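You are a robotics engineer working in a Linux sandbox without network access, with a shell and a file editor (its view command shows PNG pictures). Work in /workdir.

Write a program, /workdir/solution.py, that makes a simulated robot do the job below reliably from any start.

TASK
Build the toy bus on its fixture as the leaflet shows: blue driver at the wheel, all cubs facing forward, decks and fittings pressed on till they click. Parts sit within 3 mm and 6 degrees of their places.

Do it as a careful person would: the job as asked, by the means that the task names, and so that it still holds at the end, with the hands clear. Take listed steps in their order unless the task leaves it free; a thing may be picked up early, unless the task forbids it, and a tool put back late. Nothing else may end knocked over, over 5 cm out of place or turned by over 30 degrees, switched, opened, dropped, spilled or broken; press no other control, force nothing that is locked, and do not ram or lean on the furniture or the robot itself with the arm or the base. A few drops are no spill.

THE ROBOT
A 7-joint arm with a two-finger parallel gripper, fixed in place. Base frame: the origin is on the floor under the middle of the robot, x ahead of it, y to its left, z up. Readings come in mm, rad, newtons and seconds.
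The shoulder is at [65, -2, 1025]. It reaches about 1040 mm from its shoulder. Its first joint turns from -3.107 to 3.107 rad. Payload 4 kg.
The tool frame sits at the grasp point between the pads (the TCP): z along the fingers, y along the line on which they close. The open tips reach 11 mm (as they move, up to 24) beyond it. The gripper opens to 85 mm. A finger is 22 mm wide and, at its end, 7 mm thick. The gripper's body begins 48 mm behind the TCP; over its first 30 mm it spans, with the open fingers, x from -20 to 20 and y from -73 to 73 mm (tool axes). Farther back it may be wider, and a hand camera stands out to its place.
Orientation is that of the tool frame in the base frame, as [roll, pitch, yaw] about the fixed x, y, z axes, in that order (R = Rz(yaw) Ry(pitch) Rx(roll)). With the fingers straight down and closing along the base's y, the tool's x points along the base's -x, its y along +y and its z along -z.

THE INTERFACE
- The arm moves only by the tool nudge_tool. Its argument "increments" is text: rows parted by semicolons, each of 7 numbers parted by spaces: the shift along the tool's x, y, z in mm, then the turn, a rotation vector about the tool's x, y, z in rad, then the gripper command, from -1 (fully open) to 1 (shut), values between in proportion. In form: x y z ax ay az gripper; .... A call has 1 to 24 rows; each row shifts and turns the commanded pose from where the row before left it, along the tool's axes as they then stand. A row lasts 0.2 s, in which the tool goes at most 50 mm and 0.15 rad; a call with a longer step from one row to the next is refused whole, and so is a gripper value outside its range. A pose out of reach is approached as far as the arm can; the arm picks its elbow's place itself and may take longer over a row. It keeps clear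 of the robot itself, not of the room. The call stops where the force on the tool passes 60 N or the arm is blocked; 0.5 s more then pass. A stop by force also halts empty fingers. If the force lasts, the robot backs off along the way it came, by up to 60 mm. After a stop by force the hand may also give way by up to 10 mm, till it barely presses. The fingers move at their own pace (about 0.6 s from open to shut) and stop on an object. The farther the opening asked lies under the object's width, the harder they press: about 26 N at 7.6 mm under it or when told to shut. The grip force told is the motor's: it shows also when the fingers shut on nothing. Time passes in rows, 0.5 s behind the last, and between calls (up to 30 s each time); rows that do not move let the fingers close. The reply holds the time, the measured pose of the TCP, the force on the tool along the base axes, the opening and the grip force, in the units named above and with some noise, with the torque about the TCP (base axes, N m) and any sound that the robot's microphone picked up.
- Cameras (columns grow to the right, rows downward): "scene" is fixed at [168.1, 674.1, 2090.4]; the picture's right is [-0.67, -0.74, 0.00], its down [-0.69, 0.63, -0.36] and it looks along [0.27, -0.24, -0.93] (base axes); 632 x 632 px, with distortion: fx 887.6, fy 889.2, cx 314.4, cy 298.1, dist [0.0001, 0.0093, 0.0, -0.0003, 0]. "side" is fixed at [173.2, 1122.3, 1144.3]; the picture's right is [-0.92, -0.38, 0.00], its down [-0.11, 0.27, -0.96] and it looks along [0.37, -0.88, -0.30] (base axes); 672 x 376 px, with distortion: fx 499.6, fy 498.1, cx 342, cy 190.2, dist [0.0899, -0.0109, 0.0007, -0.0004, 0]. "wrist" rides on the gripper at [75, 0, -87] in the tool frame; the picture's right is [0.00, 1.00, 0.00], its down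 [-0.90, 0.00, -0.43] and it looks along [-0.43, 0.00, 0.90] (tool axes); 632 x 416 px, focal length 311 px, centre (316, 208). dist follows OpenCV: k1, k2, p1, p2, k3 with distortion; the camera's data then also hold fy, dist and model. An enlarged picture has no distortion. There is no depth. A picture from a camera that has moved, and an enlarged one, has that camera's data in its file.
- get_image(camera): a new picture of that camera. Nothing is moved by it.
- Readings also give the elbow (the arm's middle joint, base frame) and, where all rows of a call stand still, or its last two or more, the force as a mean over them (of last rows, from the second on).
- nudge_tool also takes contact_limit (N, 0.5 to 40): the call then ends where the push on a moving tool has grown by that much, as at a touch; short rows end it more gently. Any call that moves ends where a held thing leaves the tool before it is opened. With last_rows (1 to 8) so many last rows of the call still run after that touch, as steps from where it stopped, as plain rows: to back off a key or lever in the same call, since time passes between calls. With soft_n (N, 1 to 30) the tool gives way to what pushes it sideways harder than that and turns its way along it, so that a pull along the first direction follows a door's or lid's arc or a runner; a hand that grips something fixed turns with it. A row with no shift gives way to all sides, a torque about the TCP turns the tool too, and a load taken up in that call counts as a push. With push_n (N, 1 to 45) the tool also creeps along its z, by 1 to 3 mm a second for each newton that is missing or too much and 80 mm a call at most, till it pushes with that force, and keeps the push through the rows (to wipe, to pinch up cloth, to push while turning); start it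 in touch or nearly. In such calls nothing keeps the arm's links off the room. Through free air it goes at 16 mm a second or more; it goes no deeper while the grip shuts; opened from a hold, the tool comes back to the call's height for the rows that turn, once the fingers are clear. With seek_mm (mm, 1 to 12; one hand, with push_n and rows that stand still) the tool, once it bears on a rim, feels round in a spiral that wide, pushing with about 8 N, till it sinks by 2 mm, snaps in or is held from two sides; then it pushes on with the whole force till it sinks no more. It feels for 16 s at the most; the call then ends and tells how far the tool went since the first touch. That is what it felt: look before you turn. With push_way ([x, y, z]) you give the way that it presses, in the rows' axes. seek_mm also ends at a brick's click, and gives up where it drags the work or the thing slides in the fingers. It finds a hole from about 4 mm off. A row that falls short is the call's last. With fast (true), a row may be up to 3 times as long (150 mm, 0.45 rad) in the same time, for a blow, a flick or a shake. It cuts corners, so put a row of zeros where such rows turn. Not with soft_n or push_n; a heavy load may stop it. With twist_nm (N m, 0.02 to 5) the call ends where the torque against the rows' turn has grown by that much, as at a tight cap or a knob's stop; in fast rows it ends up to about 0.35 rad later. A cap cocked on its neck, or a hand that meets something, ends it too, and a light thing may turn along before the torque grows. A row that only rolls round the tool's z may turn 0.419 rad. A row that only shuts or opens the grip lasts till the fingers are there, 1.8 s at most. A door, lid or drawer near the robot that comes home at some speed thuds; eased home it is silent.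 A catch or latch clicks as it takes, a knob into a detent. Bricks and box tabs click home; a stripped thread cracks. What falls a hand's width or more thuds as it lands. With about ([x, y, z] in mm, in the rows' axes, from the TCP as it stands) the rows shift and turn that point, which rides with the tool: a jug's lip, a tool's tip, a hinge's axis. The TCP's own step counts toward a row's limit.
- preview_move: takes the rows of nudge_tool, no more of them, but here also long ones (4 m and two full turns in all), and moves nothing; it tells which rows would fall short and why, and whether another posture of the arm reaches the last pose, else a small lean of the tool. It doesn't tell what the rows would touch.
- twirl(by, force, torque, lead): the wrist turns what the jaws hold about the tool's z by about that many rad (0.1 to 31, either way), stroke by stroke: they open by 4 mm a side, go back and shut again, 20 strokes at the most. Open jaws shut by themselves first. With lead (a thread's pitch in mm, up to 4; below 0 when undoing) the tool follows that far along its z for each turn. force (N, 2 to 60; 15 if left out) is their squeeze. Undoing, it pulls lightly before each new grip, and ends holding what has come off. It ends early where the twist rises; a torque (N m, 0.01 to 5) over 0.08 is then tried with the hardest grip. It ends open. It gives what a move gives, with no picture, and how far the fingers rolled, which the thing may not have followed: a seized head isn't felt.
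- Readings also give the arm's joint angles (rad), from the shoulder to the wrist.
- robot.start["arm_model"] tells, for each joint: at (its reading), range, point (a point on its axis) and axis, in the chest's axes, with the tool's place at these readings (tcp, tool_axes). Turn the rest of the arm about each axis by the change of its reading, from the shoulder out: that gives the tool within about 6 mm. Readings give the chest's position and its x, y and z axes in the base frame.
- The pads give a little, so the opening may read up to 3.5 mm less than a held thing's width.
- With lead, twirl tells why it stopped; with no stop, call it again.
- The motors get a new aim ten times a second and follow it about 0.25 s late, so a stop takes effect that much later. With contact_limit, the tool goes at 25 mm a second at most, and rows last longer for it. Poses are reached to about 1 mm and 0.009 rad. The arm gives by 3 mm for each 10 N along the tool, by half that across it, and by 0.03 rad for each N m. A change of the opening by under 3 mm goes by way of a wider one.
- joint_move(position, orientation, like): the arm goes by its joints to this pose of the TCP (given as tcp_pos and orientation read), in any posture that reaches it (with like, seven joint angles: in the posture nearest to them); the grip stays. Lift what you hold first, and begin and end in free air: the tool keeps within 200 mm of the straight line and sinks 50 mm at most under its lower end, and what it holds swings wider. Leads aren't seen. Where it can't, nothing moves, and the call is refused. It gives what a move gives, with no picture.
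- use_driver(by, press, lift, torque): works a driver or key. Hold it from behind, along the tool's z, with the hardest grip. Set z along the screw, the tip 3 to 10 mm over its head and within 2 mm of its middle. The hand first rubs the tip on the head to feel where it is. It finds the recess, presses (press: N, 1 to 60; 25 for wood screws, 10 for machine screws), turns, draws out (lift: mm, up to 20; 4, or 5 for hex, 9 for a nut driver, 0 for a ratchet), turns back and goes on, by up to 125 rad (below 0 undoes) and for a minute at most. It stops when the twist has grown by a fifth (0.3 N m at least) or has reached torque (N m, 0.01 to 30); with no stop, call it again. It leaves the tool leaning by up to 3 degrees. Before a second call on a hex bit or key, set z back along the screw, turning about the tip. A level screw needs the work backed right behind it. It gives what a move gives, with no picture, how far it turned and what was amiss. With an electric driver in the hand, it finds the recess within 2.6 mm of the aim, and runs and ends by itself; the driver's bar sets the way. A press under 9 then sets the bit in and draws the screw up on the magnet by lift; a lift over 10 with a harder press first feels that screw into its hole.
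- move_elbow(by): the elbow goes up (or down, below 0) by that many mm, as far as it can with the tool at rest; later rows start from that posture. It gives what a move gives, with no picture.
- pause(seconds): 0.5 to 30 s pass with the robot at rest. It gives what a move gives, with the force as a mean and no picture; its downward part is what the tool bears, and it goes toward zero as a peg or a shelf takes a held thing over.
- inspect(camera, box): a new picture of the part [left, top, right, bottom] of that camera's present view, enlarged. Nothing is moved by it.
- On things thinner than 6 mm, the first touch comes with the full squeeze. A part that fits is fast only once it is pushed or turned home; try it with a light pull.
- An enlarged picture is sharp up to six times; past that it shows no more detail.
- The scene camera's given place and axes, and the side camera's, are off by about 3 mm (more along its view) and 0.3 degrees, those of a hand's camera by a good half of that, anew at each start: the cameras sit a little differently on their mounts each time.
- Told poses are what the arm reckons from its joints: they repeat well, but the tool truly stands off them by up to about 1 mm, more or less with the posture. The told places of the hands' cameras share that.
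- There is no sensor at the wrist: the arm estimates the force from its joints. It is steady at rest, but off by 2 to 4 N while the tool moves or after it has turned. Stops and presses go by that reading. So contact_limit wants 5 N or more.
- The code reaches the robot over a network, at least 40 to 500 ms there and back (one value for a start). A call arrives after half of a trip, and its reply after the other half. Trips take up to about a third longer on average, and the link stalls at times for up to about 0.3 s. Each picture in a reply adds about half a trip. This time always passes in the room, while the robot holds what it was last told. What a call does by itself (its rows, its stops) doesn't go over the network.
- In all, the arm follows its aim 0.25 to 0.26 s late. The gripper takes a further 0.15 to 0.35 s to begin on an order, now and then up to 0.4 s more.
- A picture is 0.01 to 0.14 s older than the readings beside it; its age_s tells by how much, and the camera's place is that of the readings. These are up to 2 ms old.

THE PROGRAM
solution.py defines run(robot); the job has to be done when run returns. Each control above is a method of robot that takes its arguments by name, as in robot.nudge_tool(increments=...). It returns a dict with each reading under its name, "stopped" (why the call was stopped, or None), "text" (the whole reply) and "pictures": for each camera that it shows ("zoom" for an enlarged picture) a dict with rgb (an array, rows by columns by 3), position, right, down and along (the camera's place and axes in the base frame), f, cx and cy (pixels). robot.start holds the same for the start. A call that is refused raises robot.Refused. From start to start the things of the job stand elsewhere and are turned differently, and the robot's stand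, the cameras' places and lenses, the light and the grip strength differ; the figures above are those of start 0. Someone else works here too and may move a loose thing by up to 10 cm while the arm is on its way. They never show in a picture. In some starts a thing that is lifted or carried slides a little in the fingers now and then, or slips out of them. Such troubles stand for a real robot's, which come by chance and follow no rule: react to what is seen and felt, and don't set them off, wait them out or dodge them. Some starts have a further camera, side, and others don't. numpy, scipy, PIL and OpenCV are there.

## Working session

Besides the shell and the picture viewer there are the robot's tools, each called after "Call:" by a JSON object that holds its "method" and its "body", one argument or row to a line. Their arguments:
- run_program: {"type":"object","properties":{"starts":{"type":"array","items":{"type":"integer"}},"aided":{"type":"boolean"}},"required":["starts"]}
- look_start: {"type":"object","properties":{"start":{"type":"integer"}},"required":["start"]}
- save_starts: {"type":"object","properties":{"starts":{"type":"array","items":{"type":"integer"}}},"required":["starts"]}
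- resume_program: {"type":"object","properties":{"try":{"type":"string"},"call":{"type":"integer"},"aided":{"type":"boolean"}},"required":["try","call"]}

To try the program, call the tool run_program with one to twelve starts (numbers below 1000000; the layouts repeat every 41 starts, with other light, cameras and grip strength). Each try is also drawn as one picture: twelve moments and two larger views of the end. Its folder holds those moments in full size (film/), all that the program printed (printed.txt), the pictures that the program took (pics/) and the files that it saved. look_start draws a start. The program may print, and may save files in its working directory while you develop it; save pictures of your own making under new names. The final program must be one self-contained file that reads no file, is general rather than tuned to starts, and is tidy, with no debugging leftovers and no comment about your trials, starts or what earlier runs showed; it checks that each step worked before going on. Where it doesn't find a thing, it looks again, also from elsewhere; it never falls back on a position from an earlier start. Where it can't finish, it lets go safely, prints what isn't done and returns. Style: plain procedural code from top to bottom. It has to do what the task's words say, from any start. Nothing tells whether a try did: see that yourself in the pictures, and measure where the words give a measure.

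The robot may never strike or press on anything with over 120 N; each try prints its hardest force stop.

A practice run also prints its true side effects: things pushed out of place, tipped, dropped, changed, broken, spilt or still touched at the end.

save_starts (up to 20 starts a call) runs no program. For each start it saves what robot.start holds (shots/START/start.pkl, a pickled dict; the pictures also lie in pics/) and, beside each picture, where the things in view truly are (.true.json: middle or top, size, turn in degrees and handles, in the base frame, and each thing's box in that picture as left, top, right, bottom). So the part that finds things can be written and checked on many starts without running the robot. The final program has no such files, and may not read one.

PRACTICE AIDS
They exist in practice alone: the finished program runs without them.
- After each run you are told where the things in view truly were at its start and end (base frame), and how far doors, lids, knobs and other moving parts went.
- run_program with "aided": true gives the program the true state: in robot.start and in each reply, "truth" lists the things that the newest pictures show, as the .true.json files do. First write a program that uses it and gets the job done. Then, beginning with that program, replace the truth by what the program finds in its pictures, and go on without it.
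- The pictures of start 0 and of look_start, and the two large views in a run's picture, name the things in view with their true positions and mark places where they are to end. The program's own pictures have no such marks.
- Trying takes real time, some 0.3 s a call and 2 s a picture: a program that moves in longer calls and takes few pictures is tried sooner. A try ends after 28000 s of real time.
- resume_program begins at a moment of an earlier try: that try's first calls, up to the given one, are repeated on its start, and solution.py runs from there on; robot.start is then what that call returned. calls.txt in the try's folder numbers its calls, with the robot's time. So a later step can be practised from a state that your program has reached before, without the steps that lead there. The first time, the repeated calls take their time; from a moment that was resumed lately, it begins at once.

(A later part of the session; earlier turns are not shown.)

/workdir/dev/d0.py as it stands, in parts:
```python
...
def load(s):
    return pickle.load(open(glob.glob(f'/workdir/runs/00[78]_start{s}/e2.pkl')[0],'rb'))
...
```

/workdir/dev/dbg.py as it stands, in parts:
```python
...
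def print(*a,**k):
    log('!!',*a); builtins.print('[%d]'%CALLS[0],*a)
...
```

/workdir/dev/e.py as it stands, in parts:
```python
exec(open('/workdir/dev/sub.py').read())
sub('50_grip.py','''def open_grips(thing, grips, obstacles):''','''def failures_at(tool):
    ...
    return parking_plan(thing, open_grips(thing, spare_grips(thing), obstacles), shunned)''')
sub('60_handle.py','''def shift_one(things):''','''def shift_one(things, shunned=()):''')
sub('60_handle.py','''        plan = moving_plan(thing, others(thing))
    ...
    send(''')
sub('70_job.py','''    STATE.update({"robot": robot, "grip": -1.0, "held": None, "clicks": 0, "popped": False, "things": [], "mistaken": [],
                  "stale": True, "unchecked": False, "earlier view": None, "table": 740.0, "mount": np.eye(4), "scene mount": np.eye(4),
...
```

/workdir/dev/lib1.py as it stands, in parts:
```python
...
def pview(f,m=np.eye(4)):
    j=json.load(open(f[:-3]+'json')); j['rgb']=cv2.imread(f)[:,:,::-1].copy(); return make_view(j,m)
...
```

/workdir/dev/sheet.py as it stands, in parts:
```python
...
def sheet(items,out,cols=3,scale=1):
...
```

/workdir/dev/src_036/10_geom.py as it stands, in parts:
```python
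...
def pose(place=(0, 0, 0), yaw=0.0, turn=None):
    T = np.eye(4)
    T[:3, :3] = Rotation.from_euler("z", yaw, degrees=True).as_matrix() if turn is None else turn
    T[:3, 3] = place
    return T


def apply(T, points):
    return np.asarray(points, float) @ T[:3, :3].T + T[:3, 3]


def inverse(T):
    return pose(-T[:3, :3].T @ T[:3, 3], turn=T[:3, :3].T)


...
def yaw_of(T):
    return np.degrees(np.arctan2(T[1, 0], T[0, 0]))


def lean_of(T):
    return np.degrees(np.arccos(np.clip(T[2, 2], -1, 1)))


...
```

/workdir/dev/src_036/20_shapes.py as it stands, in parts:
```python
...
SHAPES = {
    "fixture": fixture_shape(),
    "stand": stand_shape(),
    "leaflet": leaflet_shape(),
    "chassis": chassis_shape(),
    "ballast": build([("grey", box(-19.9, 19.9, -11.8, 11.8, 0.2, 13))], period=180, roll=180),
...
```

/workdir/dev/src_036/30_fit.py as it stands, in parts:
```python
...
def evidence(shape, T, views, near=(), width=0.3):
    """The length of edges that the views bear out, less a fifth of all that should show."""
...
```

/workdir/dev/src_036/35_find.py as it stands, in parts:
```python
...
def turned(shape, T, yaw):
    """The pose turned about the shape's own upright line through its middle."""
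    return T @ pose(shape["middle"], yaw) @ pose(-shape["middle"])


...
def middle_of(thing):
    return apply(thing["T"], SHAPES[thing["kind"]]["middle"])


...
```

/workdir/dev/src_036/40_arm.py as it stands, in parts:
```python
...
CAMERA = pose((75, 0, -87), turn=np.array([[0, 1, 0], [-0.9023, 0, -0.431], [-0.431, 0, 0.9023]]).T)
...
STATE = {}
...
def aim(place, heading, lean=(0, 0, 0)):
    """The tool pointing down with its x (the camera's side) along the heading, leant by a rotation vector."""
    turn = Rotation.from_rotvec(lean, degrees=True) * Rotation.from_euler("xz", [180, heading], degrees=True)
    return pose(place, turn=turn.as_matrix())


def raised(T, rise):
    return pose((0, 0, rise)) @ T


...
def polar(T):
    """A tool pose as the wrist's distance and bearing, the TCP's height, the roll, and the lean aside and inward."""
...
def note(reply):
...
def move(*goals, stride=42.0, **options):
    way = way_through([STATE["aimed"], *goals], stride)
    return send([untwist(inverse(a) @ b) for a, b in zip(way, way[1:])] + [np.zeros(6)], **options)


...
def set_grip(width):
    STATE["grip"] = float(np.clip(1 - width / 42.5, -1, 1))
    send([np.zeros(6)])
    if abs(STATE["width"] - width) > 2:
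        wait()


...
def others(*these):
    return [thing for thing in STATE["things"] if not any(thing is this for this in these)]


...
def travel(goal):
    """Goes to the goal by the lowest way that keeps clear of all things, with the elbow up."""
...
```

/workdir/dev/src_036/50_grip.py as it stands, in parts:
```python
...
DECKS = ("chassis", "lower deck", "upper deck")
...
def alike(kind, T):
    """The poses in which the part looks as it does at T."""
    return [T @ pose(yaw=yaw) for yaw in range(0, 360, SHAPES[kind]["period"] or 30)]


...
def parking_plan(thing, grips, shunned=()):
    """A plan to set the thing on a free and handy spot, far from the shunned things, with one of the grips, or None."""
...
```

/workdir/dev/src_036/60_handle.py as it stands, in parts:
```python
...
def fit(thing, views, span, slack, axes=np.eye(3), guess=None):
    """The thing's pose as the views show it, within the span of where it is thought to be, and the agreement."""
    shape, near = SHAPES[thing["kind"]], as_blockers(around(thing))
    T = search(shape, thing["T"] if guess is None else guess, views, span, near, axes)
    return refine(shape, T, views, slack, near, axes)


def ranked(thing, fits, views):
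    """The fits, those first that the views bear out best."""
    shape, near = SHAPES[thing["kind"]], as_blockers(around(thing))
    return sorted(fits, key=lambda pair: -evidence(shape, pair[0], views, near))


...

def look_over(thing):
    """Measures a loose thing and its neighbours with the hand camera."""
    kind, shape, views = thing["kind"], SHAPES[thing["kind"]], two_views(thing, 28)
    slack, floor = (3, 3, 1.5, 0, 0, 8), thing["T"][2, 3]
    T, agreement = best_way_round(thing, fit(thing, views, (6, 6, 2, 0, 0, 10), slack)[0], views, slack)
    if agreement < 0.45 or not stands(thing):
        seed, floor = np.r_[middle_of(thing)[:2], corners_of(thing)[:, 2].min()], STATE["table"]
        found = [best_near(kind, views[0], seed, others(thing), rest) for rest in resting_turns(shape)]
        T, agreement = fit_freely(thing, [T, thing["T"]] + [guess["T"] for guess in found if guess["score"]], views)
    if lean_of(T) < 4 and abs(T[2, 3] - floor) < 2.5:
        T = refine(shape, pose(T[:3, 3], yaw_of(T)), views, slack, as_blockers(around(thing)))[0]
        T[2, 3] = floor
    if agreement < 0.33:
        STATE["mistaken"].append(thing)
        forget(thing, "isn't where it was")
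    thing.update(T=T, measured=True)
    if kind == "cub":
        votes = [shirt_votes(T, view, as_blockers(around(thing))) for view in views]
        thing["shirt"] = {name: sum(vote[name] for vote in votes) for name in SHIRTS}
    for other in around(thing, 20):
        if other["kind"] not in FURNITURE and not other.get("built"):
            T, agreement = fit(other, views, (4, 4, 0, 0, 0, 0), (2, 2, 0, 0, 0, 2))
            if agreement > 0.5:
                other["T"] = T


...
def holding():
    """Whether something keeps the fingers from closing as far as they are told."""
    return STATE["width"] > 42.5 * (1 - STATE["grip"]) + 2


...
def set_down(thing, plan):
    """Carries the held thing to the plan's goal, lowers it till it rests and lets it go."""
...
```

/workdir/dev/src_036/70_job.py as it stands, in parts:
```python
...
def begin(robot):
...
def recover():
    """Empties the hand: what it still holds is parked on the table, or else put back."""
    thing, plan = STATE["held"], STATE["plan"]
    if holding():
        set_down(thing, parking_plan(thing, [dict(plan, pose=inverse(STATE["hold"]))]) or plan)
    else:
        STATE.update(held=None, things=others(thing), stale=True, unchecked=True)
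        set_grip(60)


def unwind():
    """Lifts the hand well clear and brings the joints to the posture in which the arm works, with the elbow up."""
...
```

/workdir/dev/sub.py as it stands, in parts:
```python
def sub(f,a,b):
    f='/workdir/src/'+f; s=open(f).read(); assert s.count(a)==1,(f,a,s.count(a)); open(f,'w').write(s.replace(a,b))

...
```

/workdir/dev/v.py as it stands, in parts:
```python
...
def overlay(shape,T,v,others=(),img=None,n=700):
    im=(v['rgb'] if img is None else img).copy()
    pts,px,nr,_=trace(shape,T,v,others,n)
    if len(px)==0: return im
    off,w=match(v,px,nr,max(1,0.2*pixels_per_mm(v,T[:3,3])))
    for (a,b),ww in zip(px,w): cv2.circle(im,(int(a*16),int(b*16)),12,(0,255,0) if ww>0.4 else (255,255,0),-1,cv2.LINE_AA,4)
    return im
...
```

```bash
cd /workdir && cat src/40_arm.py
```

```text
# ---------------------------------------------------------------- the arm

CAMERA = pose((75, 0, -87), turn=np.array([[0, 1, 0], [-0.9023, 0, -0.431], [-0.431, 0, 0.9023]]).T)
REACH = (262, 712)
ASIDE = -55
RANDOM = np.random.default_rng(0)
STATE = {}


class Setback(Exception):
    """A step didn't go as planned."""


def aim(place, heading, lean=(0, 0, 0)):
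    """The tool pointing down with its x (the camera's side) along the heading, leant by a rotation vector."""
    turn = Rotation.from_rotvec(lean, degrees=True) * Rotation.from_euler("xz", [180, heading], degrees=True)
    return pose(place, turn=turn.as_matrix())


def raised(T, rise):
    return pose((0, 0, rise)) @ T


def bearing(v):
    return np.degrees(np.arctan2(v[1], v[0]))


def wrist_of(T):
    """The wrist's place as seen from the shoulder."""
    return T[:3, 3] - STATE["hand length"] * T[:3, 2] - STATE["shoulder"]


def polar(T):
    """A tool pose as the wrist's distance and bearing, the TCP's height, the roll, and the lean aside and inward."""
    wrist = wrist_of(T)
    axis = np.cross([0, 0, -1], T[:3, 2])
    lean = unit(axis) * np.degrees(np.arctan2(np.linalg.norm(axis), -T[2, 2]))
    heading = yaw_of(Rotation.from_rotvec(-lean, degrees=True).as_matrix() @ T[:3, :3])
    return np.array([np.hypot(*wrist[:2]), bearing(wrist), T[2, 3], wrap(heading - bearing(wrist)),
                     *apply(pose(yaw=-bearing(wrist)), lean)[:2]])


def from_polar(p):
    distance, azimuth, height, roll, *lean = p
    T = aim((0, 0, 0), azimuth + roll, apply(pose(yaw=azimuth), [*lean, 0]))
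    T[:3, 3] = STATE["shoulder"] + level(azimuth) * distance + STATE["hand length"] * T[:3, 2]
    T[2, 3] = height
    return T


def in_reach(T):
    """Whether the arm gets to this pose with its elbow up and its wrist's joints well within their ranges."""
    wrist, (upper, fore) = wrist_of(T), STATE["arm lengths"]
    distance, azimuth = np.linalg.norm(wrist), bearing(wrist)
    if not REACH[0] < distance < REACH[1] or abs(azimuth) > 120:
        return False
    dip = np.arccos(wrist[2] / distance) + np.arccos((fore ** 2 + distance ** 2 - upper ** 2) / (2 * fore * distance))
    joints = Rotation.from_euler("ZY", [np.radians(azimuth), dip]).as_matrix().T @ T[:3, :3]
    bend, roll = np.degrees(np.arccos(np.clip(joints[2, 2], -1, 1))), polar(T)[3]
    last = roll + wrap(bearing(joints[2]) - roll)
    return 10 < bend < 110 and abs(bearing(joints[:, 2])) < 110 and max(abs(roll), abs(last)) < 160


def way_through(goals, stride):
    """Poses from the first goal through the others, on arcs round the robot and at most a row apart."""
    way = [goals[0]]
    for goal in goals[1:]:
        start, end = polar(way[-1]), polar(goal)
        rough = [from_polar(p) for p in np.linspace(start, end, 5)]
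        steps = np.array([untwist(inverse(a) @ b) for a, b in zip(rough, rough[1:])])
        rows = 4 * np.max(np.linalg.norm(steps.reshape(4, 2, 3), axis=2) / [stride, 7.5])
        way += [from_polar(p) for p in np.linspace(start, end, int(np.ceil(rows - 0.01)) + 1)[1:]]
    return way


def note(reply):
    STATE["tool"] = pose(reply["tcp_pos"], turn=Rotation.from_euler("xyz", reply["orientation"]).as_matrix())
    STATE["width"], STATE["joints"] = reply["gripper_width"], reply["joint angles"]
    STATE["clicks"] += len(re.findall("snap|click", str(reply.get("heard"))))
    STATE["popped"] |= "pop" in str(reply.get("heard"))
    if STATE["held"]:
        STATE["held"]["T"] = STATE["tool"] @ STATE["hold"]
    return reply


def wait():
    """Gives the arm and the fingers time to catch up with their orders."""
    note(STATE["robot"].pause(seconds=0.6))


def send(steps, **options):
    """Runs rows of six numbers (mm and degrees in the tool's axes) with the present grip order."""
    for first in range(0, len(steps), 24):
        rows, aimed = [], STATE["aimed"]
        for step in steps[first:first + 24]:
            rows.append(" ".join("%.5f" % v for v in [*step[:3], *np.radians(step[3:]), STATE["grip"]]))
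            aimed = aimed @ twist(step)
        reply = note(STATE["robot"].nudge_tool(increments="; ".join(rows), **options))
        if not reply["stopped"] and np.abs(untwist(inverse(aimed) @ STATE["tool"])).max() > 2:
            wait()
        # The arm doesn't tell its commanded pose: it is reckoned here and drawn toward the readings.
        off = untwist(inverse(aimed) @ STATE["tool"])
        astray = reply["stopped"] or np.abs(off).max() > 2.5
        STATE["aimed"] = aimed @ twist(off * (1.0 if astray else 0.25))
        if reply["stopped"]:
            break
    return reply


def move(*goals, stride=42.0, **options):
    way = way_through([STATE["aimed"], *goals], stride)
    return send([untwist(inverse(a) @ b) for a, b in zip(way, way[1:])] + [np.zeros(6)], **options)


def go(*goals):
    """Moves through free air, and checks that the tool got there."""
    for way in (goals, goals[-1:]):
        stopped = move(*way)["stopped"]
        if stopped:
            raise Setback("the arm was %s" % stopped)
        if np.abs(untwist(inverse(goals[-1]) @ STATE["tool"])).max() < 4:
            return
    STATE["wound up"] = True
    raise Setback("the arm didn't get to its goal")


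def set_grip(width):
    STATE["grip"] = float(np.clip(1 - width / 42.5, -1, 1))
    send([np.zeros(6)])
    if abs(STATE["width"] - width) > 2:
        wait()


# ---------------------------------------------------------------- the room that the hand needs

def tip_reach(width):
    """How far the fingertips stand beyond the TCP at this opening."""
    return np.sqrt(57.15 ** 2 - (width / 2 - 6) ** 2) - 32.9


def hand_boxes(width):
    """Ranges of x, |y| and z that hold pads, their backs, knuckles, links, palm, wrist, plug and camera."""
    w, tip = width / 2, tip_reach(width)
    return np.array([[-11, 11, w, w + 7.5, tip - 38, tip], [-8, 8, w + 7.5, w + 14, tip - 38, tip - 6.5],
                     [-14, 14, w + 3, w + 32, tip - 58, tip - 36], [-20, 20, w + 3, 73, -95, tip - 50],
                     [-20, 20, 0, 73, -95, -48], [-42, 42, 0, 42, -330, -85], [-57, -35, 0, 17, -112, -72],
                     [35, 97, 0, 14, -112, -75]])


def distance_to(boxes, points):
    """The least distance between boxes and points, 30 at the most."""
    low, high = boxes[:, None, 0::2], boxes[:, None, 1::2]
    points = points[((points > low.min(0) - 30) & (points < high.max(0) + 30)).all(1)]
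    return np.sqrt((np.maximum(low - points, points - high).clip(0) ** 2).sum(2).min(initial=900))


def clearance(tool, width, points):
    local = apply(inverse(tool), points)
    local[:, 1] = np.abs(local[:, 1])
    return distance_to(hand_boxes(width), local)


def hand_bottom(tool, width):
    boxes = hand_boxes(width)
    boxes[:, 2] = -boxes[:, 3]
    return tool[2, 3] + (boxes.reshape(-1, 3, 2) * tool[2, :3, None]).min(2).sum(1).min()


def bottom_of(kind, T):
    return apply(T, SHAPES[kind]["corners"])[:, 2].min()


def others(*these):
    return [thing for thing in STATE["things"] if not any(thing is this for this in these)]


def height_of(tool):
    """How high the hand, together with what it holds, is above the table."""
    held = bottom_of(STATE["held"]["kind"], tool @ STATE["hold"]) if STATE["held"] else np.inf
    return min(hand_bottom(tool, STATE["width"]), held) - STATE["table"]


def passing_room(tool, points):
    """The clearance of the hand together with what it holds."""
    room = min(clearance(tool, STATE["width"], points), height_of(tool) - 15)
    if STATE["held"]:
        corners = SHAPES[STATE["held"]["kind"]]["corners"]
        bounds = np.c_[corners.min(0), corners.max(0)].reshape(1, 6)
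        room = min(room, distance_to(bounds, apply(inverse(tool @ STATE["hold"]), points)))
    return room


def cruising(T, rise, radius):
    """The two poses by which the tool leaves T for a height over the table: straight up, then drawn in."""
    lift, wrist, reach = max(rise - height_of(T), 0), wrist_of(T), REACH[1] - 2
    headroom = np.sqrt(max(reach ** 2 - wrist[:2] @ wrist[:2], 0)) - wrist[2]
    high = polar(raised(T, lift))
    high[0] = min(high[0], radius, np.sqrt(reach ** 2 - (wrist[2] + lift) ** 2))
    return [raised(T, np.clip(headroom, 0, lift)), from_polar(high)]


def travel(goal):
    """Goes to the goal by the lowest way that keeps clear of all things, with the elbow up."""
    if abs(STATE["joints"][2]) > 0.35:
        note(STATE["robot"].move_elbow(by=150))
    points = cloud(others(STATE["held"]))
    points = points[points[:, 2] > STATE["table"] + 12][::3]
    best = None
    for radius, rise in itertools.product((800, 540, 440), (65, 95, 125, 160, 200)):
        vias = cruising(STATE["aimed"], rise, radius) + cruising(goal, rise, radius)[::-1]
        room = min(passing_room(T, points) for T in way_through(vias, 25))
        if not best or room > best[0]:
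            best = room, vias
        if room > 11:
            break
    go(*best[1], goal)
```

```bash
cd /workdir && python - <<'E'
import cv2,glob,numpy as np
for s in (29,35): 
    im=cv2.imread(f'runs/036_start{s}/film.png'); print(im.shape)
    print([cv2.imread(f).shape for f in sorted(glob.glob(f'runs/036_start{s}/film/*'))][-1])
E
awk '{print substr($0,1,170)}' runs/036_start35/calls.txt | grep -n -i "joint_move\|elbow" | head -30
```

```text
(1000, 1280, 3)
(400, 640, 3)
(1000, 1280, 3)
(400, 640, 3)
2:2 9.8 s joint_move
17:17 33.4 s move_elbow
22:22 42.2 s move_elbow
26:26 48.4 s move_elbow
32:32 59.7 s move_elbow
37:37 69.3 s move_elbow
57:57 102.4 s move_elbow
61:61 110.5 s move_elbow
67:67 120.8 s move_elbow
71:71 128.8 s move_elbow
91:91 163.9 s move_elbow
94:94 167.5 s move_elbow
98:98 176.3 s move_elbow
102:102 183.8 s move_elbow
111:111 196.9 s move_elbow
119:119 215.0 s move_elbow
125:125 225.0 s move_elbow
128:128 229.1 s move_elbow
132:132 237.2 s move_elbow
153:153 275.2 s move_elbow
159:159 285.6 s move_elbow
162:162 289.1 s move_elbow
166:166 297.9 s move_elbow
172:172 307.8 s move_elbow
201:201 363.6 s move_elbow
205:205 372.5 s move_elbow
211:211 383.6 s move_elbow
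215:215 391.0 s move_elbow
237:237 430.5 s move_elbow
243:243 444.1 s move_elbow
```

View /workdir/runs/036_start35/film.png

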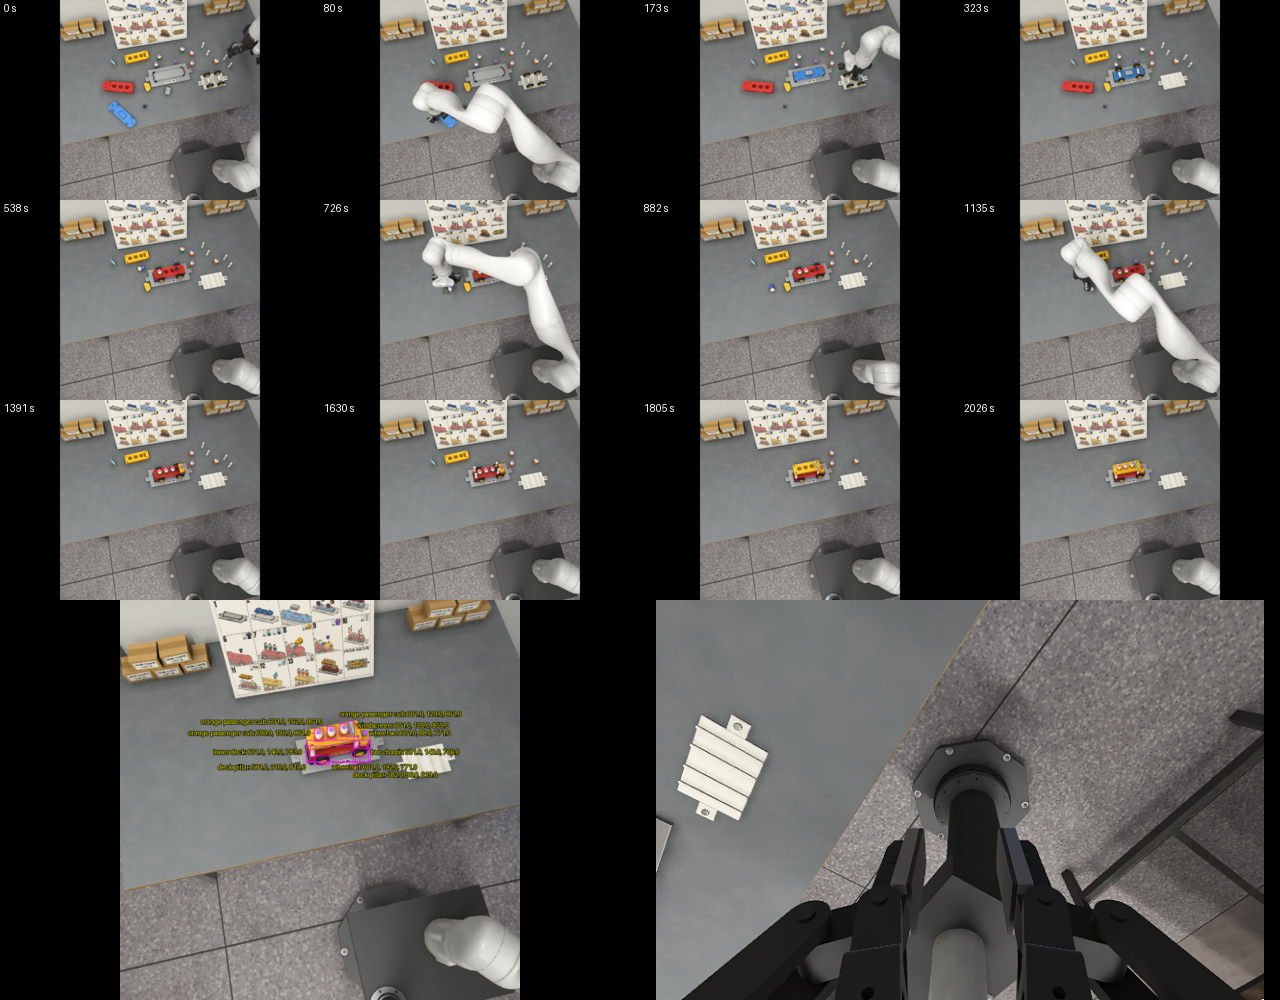

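```bash
cd /workdir && grep -n "joint_move" runs/036_start35/calls.txt; for n in $(grep "joint_move" runs/036_start35/calls.txt | awk '{print $1}' | tail -3); do sed -n "$((n-9)),$((n+1))p" runs/036_start35/calls.txt | cut -c1-200; echo; done; cat src/50_grip.py
```

```text
2:2 9.8 s joint_move
432:432 964.5 s joint_move

423 944.7 s move_elbow
424 945.5 s nudge_tool
425 946.8 s pause
426 947.6 s nudge_tool
427 948.8 s pause
428 949.6 s nudge_tool
429 950.9 s pause
430 951.8 s nudge_tool
431 953.0 s pause
432 964.5 s joint_move
433 968.9 s nudge_tool

# ---------------------------------------------------------------- choosing grips

# The leaflet's steps: the part, its shirt, the part that it goes on, and its place there.
STEPS = [("chassis", None, "fixture", (0, 0, 16)),
         ("ballast", None, "chassis", (0, 0, 8)),
         *[("wheel set", None, "chassis", (x, 0, -5)) for x in (-52, 52)],
         ("lower deck", None, "chassis", (0, 0, 8)),
         ("steering wheel", None, "lower deck", (41, 0, 30)),
         *[("cub", shirt, "lower deck", (x, 0, 18)) for shirt, x in (("green", -52), ("green", -17), ("blue", 18))],
         ("bonnet", None, "lower deck", (68.5, 0, 30)),
         ("flower", None, "bonnet", (1.4, 0, 15.2)),
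         *[("pillar", None, "lower deck", (x, y, 30)) for x in (-76, 44) for y in (-19, 19)],
         ("upper deck", None, "lower deck", (-16, 0, 72)),
         ("windscreen", None, "upper deck", (47.3, 0, 7.8)),
         *[("cub", "orange", "upper deck", (x, 0, 4)) for x in (-39, -6, 27)]]

# Ways to grip: the pinched point, how far the tips go past it, the width there, and the tool's headings.
ALONG, ACROSS, ANY = (0, 180), (90, 270), range(0, 360, 30)
GRIPS = {
    "chassis": [((x, 0, 4.5), 3, 52, ALONG) for x in (0, -12, 12)],
    "ballast": [((0, 0, 9.5), 4, 23.8, ALONG), ((0, 0, 9.5), 4, 39.8, ACROSS)],
    "wheel set": [((0, 0, 20), 10, 75.8, ALONG)],
    "lower deck": [((x, 0, 20), 10, 52, ALONG) for x in (0, -12, 12)],
    "steering wheel": [((0, 0, 14.4), 4.5, 19, ANY)],
    "cub": [((0, 0, 28.7), 11, 25.2, ALONG)],
    "bonnet": [((-3, 0, 10), 4.5, 47.9, ALONG), ((0, 0, 10), 4.5, 28, ACROSS)],
    "flower": [((0, 0, 12), 4, 17.7, range(0, 360, 36))],
    "pillar": [((0, 0, 34), 8, 11.6, ANY), ((0, 0, 38), 5, 11.6, ANY)],
    "upper deck": [((x, 0, 10), 7, 52, ALONG) for x in (0, -12, 12)],
    "windscreen": [((0, 0, 24), 9, 33.2, ALONG)],
}
# The points at which a part may be pinched only to move it.
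PINCHES = {kind: [point for point, *_ in ways[:1]] for kind, ways in GRIPS.items()}
PINCHES.update({kind: [(x, 0, z) for x in (0, -25, 25, -50, 50)]
                for kind, z in (("chassis", 4.5), ("lower deck", 18), ("upper deck", 9))})
PINCHES.update({"ballast": [(0, 0, 6.6)], "wheel set": [(0, y, 20) for y in (0, -33, 33)],
                "steering wheel": [(0, 0, 14.4), (0, 0, 7), (0, 0, 1)], "flower": [(0, 0, 12), (0, 0, 4)],
                "cub": [(0, 0, 28.7), (0, 0, 19), (0, 0, 9)], "pillar": [(0, 0, 34), (0, 0, 22), (0, 0, 6)],
                "windscreen": [(0, 0, z) for z in (24, 18, 12, 5)]})
ROUND = ("steering wheel", "cub", "flower", "pillar")
DECKS = ("chassis", "lower deck", "upper deck")
CLICKING = ("lower deck", "steering wheel", "bonnet", "flower", "pillar", "upper deck")
TURNABLE = ("steering wheel", "flower")
HOVER = 32


def grips_of(thing, tilts):
    """Tool poses in an upright thing's frame, tilted about the closing line and kept off its foot."""
    for rank, (point, depth, width, headings) in enumerate(GRIPS[thing["kind"]]):
        for heading, tilt in itertools.product(headings, tilts):
            G = aim(point, heading, level(heading + 90) * tilt) @ pose((0, 0, depth - tip_reach(width)))
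            back = max(1.2 - hand_bottom(G, width), 0) / -G[2, 2]
            if back < depth + 11 * abs(np.sin(np.radians(tilt))):
                yield dict(pose=G @ pose((0, 0, -back)), width=width, cost=0.6 * rank + abs(tilt) / 12 + back / 3)


def pinch(thing, tips):
    """The grip with the fingertips at this pose, or None if the pads wouldn't close well on the thing there."""
    shape, tips = SHAPES[thing["kind"]], inverse(thing["T"]) @ tips
    local = apply(inverse(tips), shape["skin"])
    local = local[(np.abs(local[:, 0]) < 11) & (np.abs(local[:, 2] + 19) < 19)]
    if len(local) < 10:
        return None
    a, b = (local[np.abs(local[:, 1] - y) < 0.7].mean(0) for y in (local[:, 1].min(), local[:, 1].max()))
    width, margin = np.ptp(local[:, 1]), min(11 - max(abs(a[0]), abs(b[0])), -max(a[2], b[2]))
    skew, lever = np.linalg.norm((a - b)[::2]), np.linalg.norm(apply(tips, (a + b) / 2) - shape["middle"])
    if width > 78 or margin < 1.4 or skew > 6:
        return None
    return dict(pose=tips @ pose((0, (a[1] + b[1]) / 2, -tip_reach(width))), width=width,
                cost=0.8 * max(5 - margin, 0) + skew / 3 + lever / 25)


def off_the_table(thing, tips):
    """The fingertips' pose shifted clear of the table: as the thing lies, and also as it would stand."""
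    back = pose((0, 0, -tip_reach(30)))
    lacks = STATE["table"] + 1.2 - hand_bottom(tips @ back, 30)
    tips = raised(tips, max(lacks, 0))
    yield tips
    if lacks > -3:
        yield raised(tips, 6)
    lacks = 0.8 - hand_bottom(inverse(thing["T"]) @ tips @ back, 30)
    if 0 < lacks < 20:
        yield pose(lacks * thing["T"][:3, 2]) @ tips


def closing_lines(thing):
    """The directions along which the fingers may close on the thing as it lies."""
    own, is_round = thing["T"][:3, :3].T, thing["kind"] in ROUND
    if is_round and abs(own[2, 2]) < 0.9:
        own = [own[2], unit(np.cross(UP, own[2]))]
    own = [line for line in own if abs(line[2]) < 0.6]
    lines = own + [unit(line * [1, 1, 0]) for line in own if abs(line[2]) > 0.08]
    lines += [level(bearing(own[0]) + yaw) for yaw in (30, 60, 120, 150) if is_round]
    return lines + [-line for line in lines]


def spare_grips(thing):
    """Tool poses in the thing's frame that serve to move it, however it lies."""
    for y, tilt in itertools.product(closing_lines(thing), range(-56, 57, 8)):
        z = Rotation.from_rotvec(y * tilt, degrees=True).apply(unit(y * y[2] - UP))
        for point, depth in itertools.product(PINCHES[thing["kind"]], (3, 8) if z[2] < -0.5 else ()):
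            wanted = pose(apply(thing["T"], point) + depth * z, turn=np.c_[np.cross(y, z), y, z])
            for tips in off_the_table(thing, wanted):
                grip = pinch(thing, tips)
                if grip and hand_bottom(thing["T"] @ grip["pose"], grip["width"]) > STATE["table"] + 0.6:
                    yield dict(grip, cost=grip["cost"] + (tilt / 30) ** 2)


def grips_for_rest(thing, grips, rest):
    """The grips with which the thing can be set down in this pose; one that can't topple may fall a little."""
    size, found = np.ptp(SHAPES[thing["kind"]]["corners"], axis=0), []
    steady = lean_of(rest) > 20 or size[2] < size[0]
    for grip in grips:
        tool = rest @ grip["pose"]
        fall = max(0.8 - hand_bottom(tool, grip["width"]), 0)
        if tool[2, 2] < -0.53 and abs(tool[2, 1]) < 0.27 and fall < (12 if steady else 1.5):
            found.append(dict(grip, fall=fall, cost=grip["cost"] + ((180 - lean_of(tool)) / 30) ** 2 + fall / 2))
    return sorted(found, key=lambda grip: grip["cost"])


def rests_of(thing):
    """Poses on the level z = 0 in which to set the thing down: upright, else as it lies, else on another side."""
    shape = SHAPES[thing["kind"]]
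    turns = [thing["T"][:3, :3]] + [rest @ pose(yaw=yaw)[:3, :3] for rest in resting_turns(shape)
                                    for yaw in (ANY if thing["kind"] in ROUND else (0, 180))]
    yield np.eye(4)
    for turn in turns:
        rest = come_to_rest(shape, pose(-turn @ shape["middle"], turn=turn), lambda points: 0, (0.1, 0.1, 0.03, 0))
        if 60 < lean_of(rest) < 120:
            yield rest


def near_points(things, place):
    points = cloud(things)
    return points[np.linalg.norm(points[:, :2] - place[:2], axis=1) < 130 + 1.9 * (points[:, 2] - STATE["table"])]


def failures_at(tool):
    """How often a reach with about this tool pose has gone wrong."""
    return sum(np.abs(untwist(inverse(failed) @ tool)).max() < 9 for failed in STATE["failed reaches"])


def open_grips(thing, grips, obstacles):
    """The grips to which the hand gets, best first, each with the opening that leaves most room."""
    points, found = near_points(obstacles + [thing], middle_of(thing)), []
    for grip in grips:
        tool = thing["T"] @ grip["pose"]
        if in_reach(tool) and in_reach(raised(tool, 55)):
            openings = [min(grip["width"] + slack, 85) for slack in (12, 7)]
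            room, opening = max((clearance(tool, opening, points), opening) for opening in openings)
            if room > 2:
                cost = grip["cost"] - min(room, 4.5) + 4 * failures_at(tool)
                found.append(dict(grip, opening=opening, room=room, cost=cost))
    return sorted(found, key=lambda grip: grip["cost"])


def alike(kind, T):
    """The poses in which the part looks as it does at T."""
    return [T @ pose(yaw=yaw) for yaw in range(0, 360, SHAPES[kind]["period"] or 30)]


def best_plan(thing, grips, goals, obstacles, least=1.0):
    """The best of the grips with the one of the goals at which it can set the thing down, or None."""
    plans = []
    for grip, goal in itertools.product(grips, goals):
        tool = goal @ grip["pose"]
        if in_reach(tool) and in_reach(raised(tool, HOVER + 8)):
            roll, first_roll = polar(tool)[3], polar(thing["T"] @ grip["pose"])[3]
            plans.append(dict(grip, goal=goal, cost=grip["cost"] + (abs(roll) + abs(first_roll)) / 300))
    points, best = near_points(obstacles if plans else [], goals[0][:3, 3]), None
    for plan in sorted(plans, key=lambda plan: plan["cost"]):
        if best and best["cost"] <= plan["cost"]:
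            break
        room = min(clearance(plan["goal"] @ plan["pose"], plan["width"] + slack, points) for slack in (0, 6))
        plan["cost"] += max(4 - room, 0)
        if room > least and (not best or plan["cost"] < best["cost"]):
            best = plan
    return best


def fixed_things():
    return [thing for thing in STATE["things"] if thing["kind"] in FURNITURE or thing.get("built")]


def loose_things():
    return others(*fixed_things())


def the(kind):
    return next(thing for thing in STATE["things"] if thing["kind"] == kind)


def whole_bus():
    """The parts as they will stand in the end."""
    poses, parts = {"fixture": the("fixture")["T"]}, []
    for kind, _, support, place in STEPS:
        poses[kind] = poses[support] @ pose(place)
        parts.append(dict(kind=kind, T=poses[kind]))
    return parts


def fitting_plan(thing, goal, obstacles):
    """A plan to take the thing straight to its place on the bus, or None."""
    grips = open_grips(thing, grips_of(thing, range(-36, 37, 12)), obstacles)
    return best_plan(thing, grips, alike(thing["kind"], goal), obstacles)


def stands(thing):
    return lean_of(thing["T"]) < 4 and lies_on_table(thing, STATE["table"])


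def next_grips(thing):
    """The grips with which the thing would be taken from the table: to its place, or to stand it up."""
    if stands(thing):
        return list(grips_of(thing, range(-24, 25, 12)))
    return grips_for_rest(thing, spare_grips(thing), np.eye(4))[:20]


def stays_in_reach(thing, grips, obstacles):
    """Whether the hand would still get to the thing with the whole bus standing."""
    return any(grip["room"] > 3.5 for grip in open_grips(thing, grips, obstacles + whole_bus()))


def table_room(thing, poses):
    """How much bare table there would be round the thing in each of these poses."""
    top, bare = STATE["table view"], STATE["bare table"].astype(np.uint8)
    for other in others(thing):
        blot(bare, top, other)
    room = np.pad(distance_transform_edt(bare)[1:-1, 1:-1], 1).astype(np.float32) / 0.8
    footprints = np.array([apply(T, SHAPES[thing["kind"]]["skin"][::25]) for T in poses])
    footprints[..., 2] = STATE["table"]
    return sample(room, project(top, footprints)).min(1)


def table_spot(azimuth, distance):
    return np.r_[(STATE["shoulder"] + level(azimuth) * distance)[:2], STATE["table"]]


def parking_plan(thing, grips, shunned=()):
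    """A plan to set the thing on a free and handy spot, far from the shunned things, with one of the grips, or None."""
    spots = [table_spot(azimuth, distance) for azimuth in range(-60, 91, 4) for distance in range(350, 640, 25)]
    spots = [spot for spot in spots if all(np.linalg.norm(spot - middle_of(other)) > 200 for other in shunned)]
    for rest in rests_of(thing):
        usable = grips_for_rest(thing, grips, rest)[:12]
        later = next_grips(dict(thing, T=pose(spots[0]) @ rest)) if usable else []
        if not later:
            continue
        goals = [pose(spot, yaw) @ rest for spot in spots for yaw in ANY]
        room = table_room(thing, goals)
        cost = [np.linalg.norm(goal[:3, 3] - thing["T"][:3, 3]) for goal in goals] + 12 * np.maximum(40 - room, 0)
        for k in [k for k in np.argsort(cost) if room[k] > 8][:450]:
            plan = best_plan(thing, usable, [goals[k]], others(thing), 5)
            if plan and stays_in_reach(dict(thing, T=goals[k]), later, others(thing)):
                return plan
    return None


def moving_plan(thing, obstacles, shunned=()):
    """A plan to pick the thing up in any way and park it, or None."""
    return parking_plan(thing, open_grips(thing, spare_grips(thing), obstacles), shunned)


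def ways_to_slide(thing, obstacles):
    """The headings along which the thing can slide over free ground to where a grip is open, with the lengths."""
    def detour(turn):
        askew = abs(wrap(turn - 90, 180)) if thing["kind"] in DECKS else 0
        return abs(wrap(yaw_of(thing["T"]) + turn - bearing(STATE["shoulder"] - middle_of(thing)))) + 1.5 * askew

    ground, own = relief(obstacles, STATE["table"]), skin_of(thing)
    grips = sorted(spare_grips(thing), key=lambda grip: grip["cost"])
    for heading in yaw_of(thing["T"]) + np.array(sorted(range(0, 360, 15), key=detour)):
        for length in range(30, 250, 10):
            moved = dict(thing, T=pose(level(heading) * length) @ thing["T"])
            if (ground(own + level(heading) * (length + 8)) > own[:, 2] + 3).any():
                break
            fits = length % 20 == 0 and table_room(thing, [moved["T"]])[0] > 3
            if fits and open_grips(moved, grips[:20] + grips[20::12], obstacles):
                yield heading, length + 10
                break


def raking_paths(thing, heading, length):
    """Openings and tool paths that set the fingertips behind the thing and draw it along the heading.

    Behind a deck that lies far off, the hand begins with a strong lean and rights itself on the way.
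    """
    def tool_at(shift, tilt):
        T = aim(middle_of(thing) + way * shift, heading + roll, level(heading + 90) * tilt + way * aside)
        T = T @ pose((0, 0, -tip_reach(opening)))
        return raised(T, height - hand_bottom(T, opening))

    way, own, deck = level(heading), skin_of(thing), thing["kind"] in DECKS
    height = max(own[:, 2].min(), STATE["table"]) + 2
    hands = list(itertools.product([12], (180, 0, 90, 270), (0, 20, -20, 40, -40)))
    if deck:
        height = max(height, np.percentile(own[:, 2], 75) - 9)
        hands = [(60, 180, 0), (60, 0, 0), *itertools.product([0], (180, 0), (0, 12, -12, 24, -24))]
    for (opening, roll, aside), tilt in itertools.product(hands, (12, 0, 24, -15, 36, -30, 42, 47, 52)):
        if tool_at(0, tilt)[2, 3] < height + 30 and in_reach(tool_at(-20, tilt)):
            backs = (back for back in range(10, 150, 3) if clearance(tool_at(-back, tilt), opening, own) > 3)
            for back in itertools.islice(backs, 1):
                yield opening, [tool_at(step - back, max(tilt - 0.2 * step * deck, min(tilt, 12)))
                                for step in range(0, length + 1, 5)]


def raking_plan(thing, obstacles):
    """A plan to draw the thing to where it can be gripped, or None."""
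    points = cloud(obstacles)[::2]
    for heading, length in ways_to_slide(thing, obstacles):
        for opening, path in raking_paths(thing, heading, length):
            if not failures_at(path[0]) and all(in_reach(T) and clearance(T, opening, points) > 2
                                                for T in [raised(path[0], 40), *path[::2]]):
                return dict(path=path, opening=opening, way=level(heading))
    return None


def in_the_way(thing, plan):
    """The loose things that the hand would touch in following the plan."""
    return [other for other in loose_things() if plan and other is not thing and
            (clearance(thing["T"] @ plan["pose"], plan["opening"], skin_of(other)) < 2.5
             or clearance(plan["goal"] @ plan["pose"], plan["width"] + 6, skin_of(other)) < 1.5)]

sed: invalid option -- '7'
Usage: sed [OPTION]... {script-only-if-no-other-script} [input-file]...

  -n, --quiet, --silent
                 suppress automatic printing of pattern space
      --debug
                 annotate program execution
  -e script, --expression=script
                 add the script to the commands to be executed
  -f script-file, --file=script-file
                 add the contents of script-file to the commands to be executed
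  --follow-symlinks
                 follow symlinks when processing in place
  -i[SUFFIX], --in-place[=SUFFIX]
                 edit files in place (makes backup if SUFFIX supplied)
  -l N, --line-length=N
                 specify the desired line-wrap length for the 'l' command
  --posix
                 disable all GNU extensions.
  -E, -r, --regexp-extended
                 use extended regular expressions in the script
                 (for portability use POSIX -E).
  -s, --separate
                 consider files as separate rather than as a single,
                 continuous long stream.
      --sandbox
                 operate in sandbox mode (disable e/r/w commands).
  -u, --unbuffered
                 load minimal amounts of data from the input files and flush
                 the output buffers more often
  -z, --null-data
                 separate lines by NUL characters
      --help     display this help and exit
      --version  output version information and exit

If no -e, --expression, -f, or --file option is given, then the first
non-option argument is taken as the sed script to interpret.  All
remaining arguments are names of input files; if no input files are
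specified, then the standard input is read.

GNU sed home page: <https://www.gnu.org/software/sed/>.
General help using GNU software: <https://www.gnu.org/gethelp/>.
```

```bash
cd /workdir && sed -n 385,440p runs/036_start35/calls.txt | tr '\n' ';'; echo; python - <<'E'
exec(open('/workdir/dev/lib1.py').read())
import glob
fs=sorted(glob.glob('/workdir/runs/036_start35/pics/*.json'),key=lambda f:int(f.split('/')[-1].split('_')[0]))
for f in fs:
    n=int(f.split('/')[-1].split('_')[0])
    if 380<n<480:
        j=json.load(open(f)); 
        if j['position'][2]<1500:
            v=pview(f[:-4]+'png'); T=v['told']@inverse(CAMERA)
            print(f.split('/')[-1],T[:3,3].round(),'lean %.0f yaw %.0f'%(180-lean_of(T),yaw_of(T)))
E
```

```text
385 865.0 s inspect;386 866.1 s nudge_tool;387 869.8 s move_elbow;388 870.6 s nudge_tool;389 872.1 s nudge_tool;390 873.8 s nudge_tool;391 874.9 s move_elbow;392 880.6 s nudge_tool;393 881.6 s nudge_tool;394 881.8 s get_image;395 882.0 s inspect;396 882.2 s inspect;397 882.4 s inspect;398 882.6 s inspect;399 882.8 s inspect;400 883.0 s inspect;401 883.4 s inspect;402 883.6 s inspect;403 883.8 s inspect;404 916.0 s move_elbow;405 921.3 s nudge_tool;406 922.6 s pause;407 923.4 s nudge_tool;408 924.2 s nudge_tool;409 925.5 s pause;410 926.4 s nudge_tool;411 927.6 s pause;412 928.9 s nudge_tool;413 930.2 s pause;414 933.2 s move_elbow;415 934.2 s nudge_tool;416 935.5 s pause;417 936.4 s nudge_tool;418 937.6 s pause;419 938.4 s nudge_tool;420 939.7 s pause;421 940.5 s nudge_tool;422 941.7 s pause;423 944.7 s move_elbow;424 945.5 s nudge_tool;425 946.8 s pause;426 947.6 s nudge_tool;427 948.8 s pause;428 949.6 s nudge_tool;429 950.9 s pause;430 951.8 s nudge_tool;431 953.0 s pause;432 964.5 s joint_move;433 968.9 s nudge_tool;434 969.0 s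 inspect;435 974.6 s nudge_tool;436 975.4 s nudge_tool;437 975.5 s inspect;438 997.2 s move_elbow;439 1002.6 s nudge_tool;440 1004.9 s nudge_tool;
383_zoom.json [566. 362. 837.] lean 1 yaw -9
387_zoom.json [566. 362. 837.] lean 1 yaw 171
397_zoom.json [556. 379. 796.] lean 48 yaw 123
402_zoom.json [555. 381. 767.] lean 48 yaw 123
411_zoom.json [566. 362. 847.] lean 1 yaw -9
415_zoom.json [566. 362. 847.] lean 1 yaw 171
424_zoom.json [546. 352. 796.] lean 40 yaw 5
429_zoom.json [546. 353. 769.] lean 40 yaw 5
479_zoom.json [561. 357. 836.] lean 1 yaw -9
```

```bash
cd /workdir && python - <<'E'
exec(open('/workdir/dev/sub.py').read())
sub('60_handle.py','''def look_over(thing):
    """Measures a loose thing and its neighbours with the hand camera."""
''','''def best_lengthwise(thing, T, views):
    """The best fit among the pose's shifts along the thing's length, either way round: a deck's seats look alike."""
    guesses = [turned(SHAPES[thing["kind"]], T, yaw) @ pose((x, 0, 0)) for yaw in (0, 180) for x in range(-72, 73, 6)]
    fits = [fit(thing, views, (4, 2, 3, 0, 0, 1), (3, 3, 3, 3, 3, 3), T[:3, :3], guess) for guess in guesses]
    return ranked(thing, fits, views)[0]


def look_over(thing):
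    """Measures a loose thing and its neighbours with the hand camera; found off the aim, it wants another look."""
''')
sub('60_handle.py','''[guess["T"] for guess in found if guess["score"]], views)
''','''[guess["T"] for guess in found if guess["score"]], views)
        if kind in DECKS:
            T, agreement = ranked(thing, [(T, agreement), best_lengthwise(thing, T, views)], views)[0]
''')
sub('60_handle.py','''    thing.update(T=T, measured=True)
''','''    thing.update(T=T, measured=np.linalg.norm(apply(T, shape["middle"]) - middle_of(thing)) < 20)
''')
sub('70_job.py','''    """Empties the hand: what it still holds is parked on the table, or else put back."""
    thing, plan = STATE["held"], STATE["plan"]
    if holding():
        set_down(thing, parking_plan(thing, [dict(plan, pose=inverse(STATE["hold"]))]) or plan)
    else:
        STATE.update(held=None, things=others(thing), stale=True, unchecked=True)
        set_grip(60)
''','''    """Empties the hand: what it still holds is parked on the table, or else put back; it is then sought afresh."""
    thing, plan = STATE["held"], STATE["plan"]
    if holding():
        set_down(thing, parking_plan(thing, [dict(plan, pose=inverse(STATE["hold"]))]) or plan)
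    else:
        STATE.update(held=None, unchecked=True)
        set_grip(60)
    STATE.update(things=others(thing), stale=True)
''')
E
cat dev/mk.sh dev/p0.py | head -40
cat > dev/t7.py <<'E'
exec(open('/workdir/dev/lib1.py').read())
import time
P=lambda n: pview('/workdir/runs/036_start34/pics/%03d_zoom.png'%n)
it=[]
s=SHAPES['lower deck']
STATE.update(table=740.0,things=[])
for ns,xy,yaw in (((204,207),(477.7,462),57.7),((258,262),(418,342),60)):
    vs=[P(n) for n in ns]
    th=dict(kind='lower deck',T=pose((*xy,740),yaw)); STATE['things']=[th]
    t=time.process_time()
    T,a=best_lengthwise(th,th['T'],vs)
    print(T[:3,3],yaw_of(T),lean_of(T),a,evidence(s,T,vs),time.process_time()-t)
    it+=[('%d %.2f'%(n,a),overlay(s,T,v)) for n,v in zip(ns,vs)]
sheet(it,'/workdir/dev/m1.png',2,0.9)
E
python dev/t7.py
```

```text
#!/bin/bash
# usage: mk.sh extra.py  -> solution.py from src + extra
cd /workdir; cat src/*.py > solution.py; for f in "$@"; do cat $f >> solution.py; done; python3 -m py_compile solution.py
import sys,time,pickle,glob,json
for f in sorted(glob.glob('/workdir/src/*.py')): exec(open(f).read())
np.set_printoptions(precision=2,suppress=True,linewidth=160)
sys.path.insert(0,'/workdir/dev')
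from sheet import sheet
[461.36 431.7  741.03] -122.40863875996452 0.5387105010314767 0.44093405043940587 460.3158492121957 7.487217726999999
[401.14 313.21 737.05] -120.22203924860564 1.519391138603019 0.49907039114330537 472.1724303857226 8.16387493
```

View /workdir/dev/m1.png

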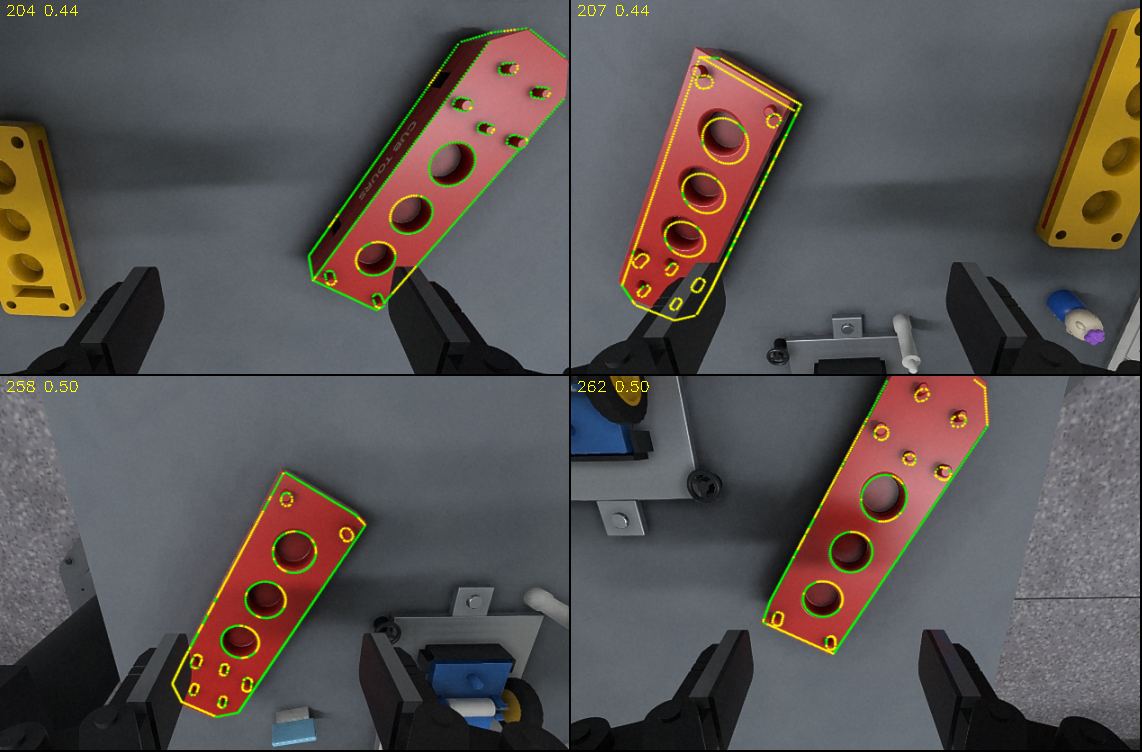

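Call:
{"method": "save_starts", "body": {
  "starts": [35]
}}

```text
shots/35: start.pkl, pics/000_scene.true.json, pics/000_wrist.true.json, pics/000_side.true.json
```

```bash
cd /workdir && cat > dev/r35.py <<'E'


def run(robot):
    import pickle
    now = robot.start
    first = pickle.load(open('/workdir/shots/35/start.pkl', 'rb'))

    class R:
        start = first
        Refused = robot.Refused

        def __getattr__(self, name):
            def call(**k):
                r = getattr(robot, name)(**k)
                print(name, str(k.get('increments', k))[:150], len(k.get('increments', '').split(';')))
                print('   ', r['tcp_pos'], np.round(r['joint angles'], 2), r['elbow'], r['stopped'])
                print('   ', r['text'][:420].replace('\n', ' | '))
                return r
            return call
    begin(R())
    note(now)
    STATE["aimed"] = STATE["tool"]
    STATE["grip"] = 1 - STATE["width"] / 42.5
    print(now['tcp_pos'], now['joint angles'], polar(STATE['tool']))
    STATE["things"] = [dict(kind='lower deck', T=pose((601, 140, 766), -90))]
    for _ in range(2):
        try:
            travel(aim((561, 357, 836), -9))
            break
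        except Setback as s:
            print('Setback', s)
            move(raised(STATE["aimed"], 40))
            unwind()
E
dev/mk.sh dev/r35.py
```

```text
(no output)
```

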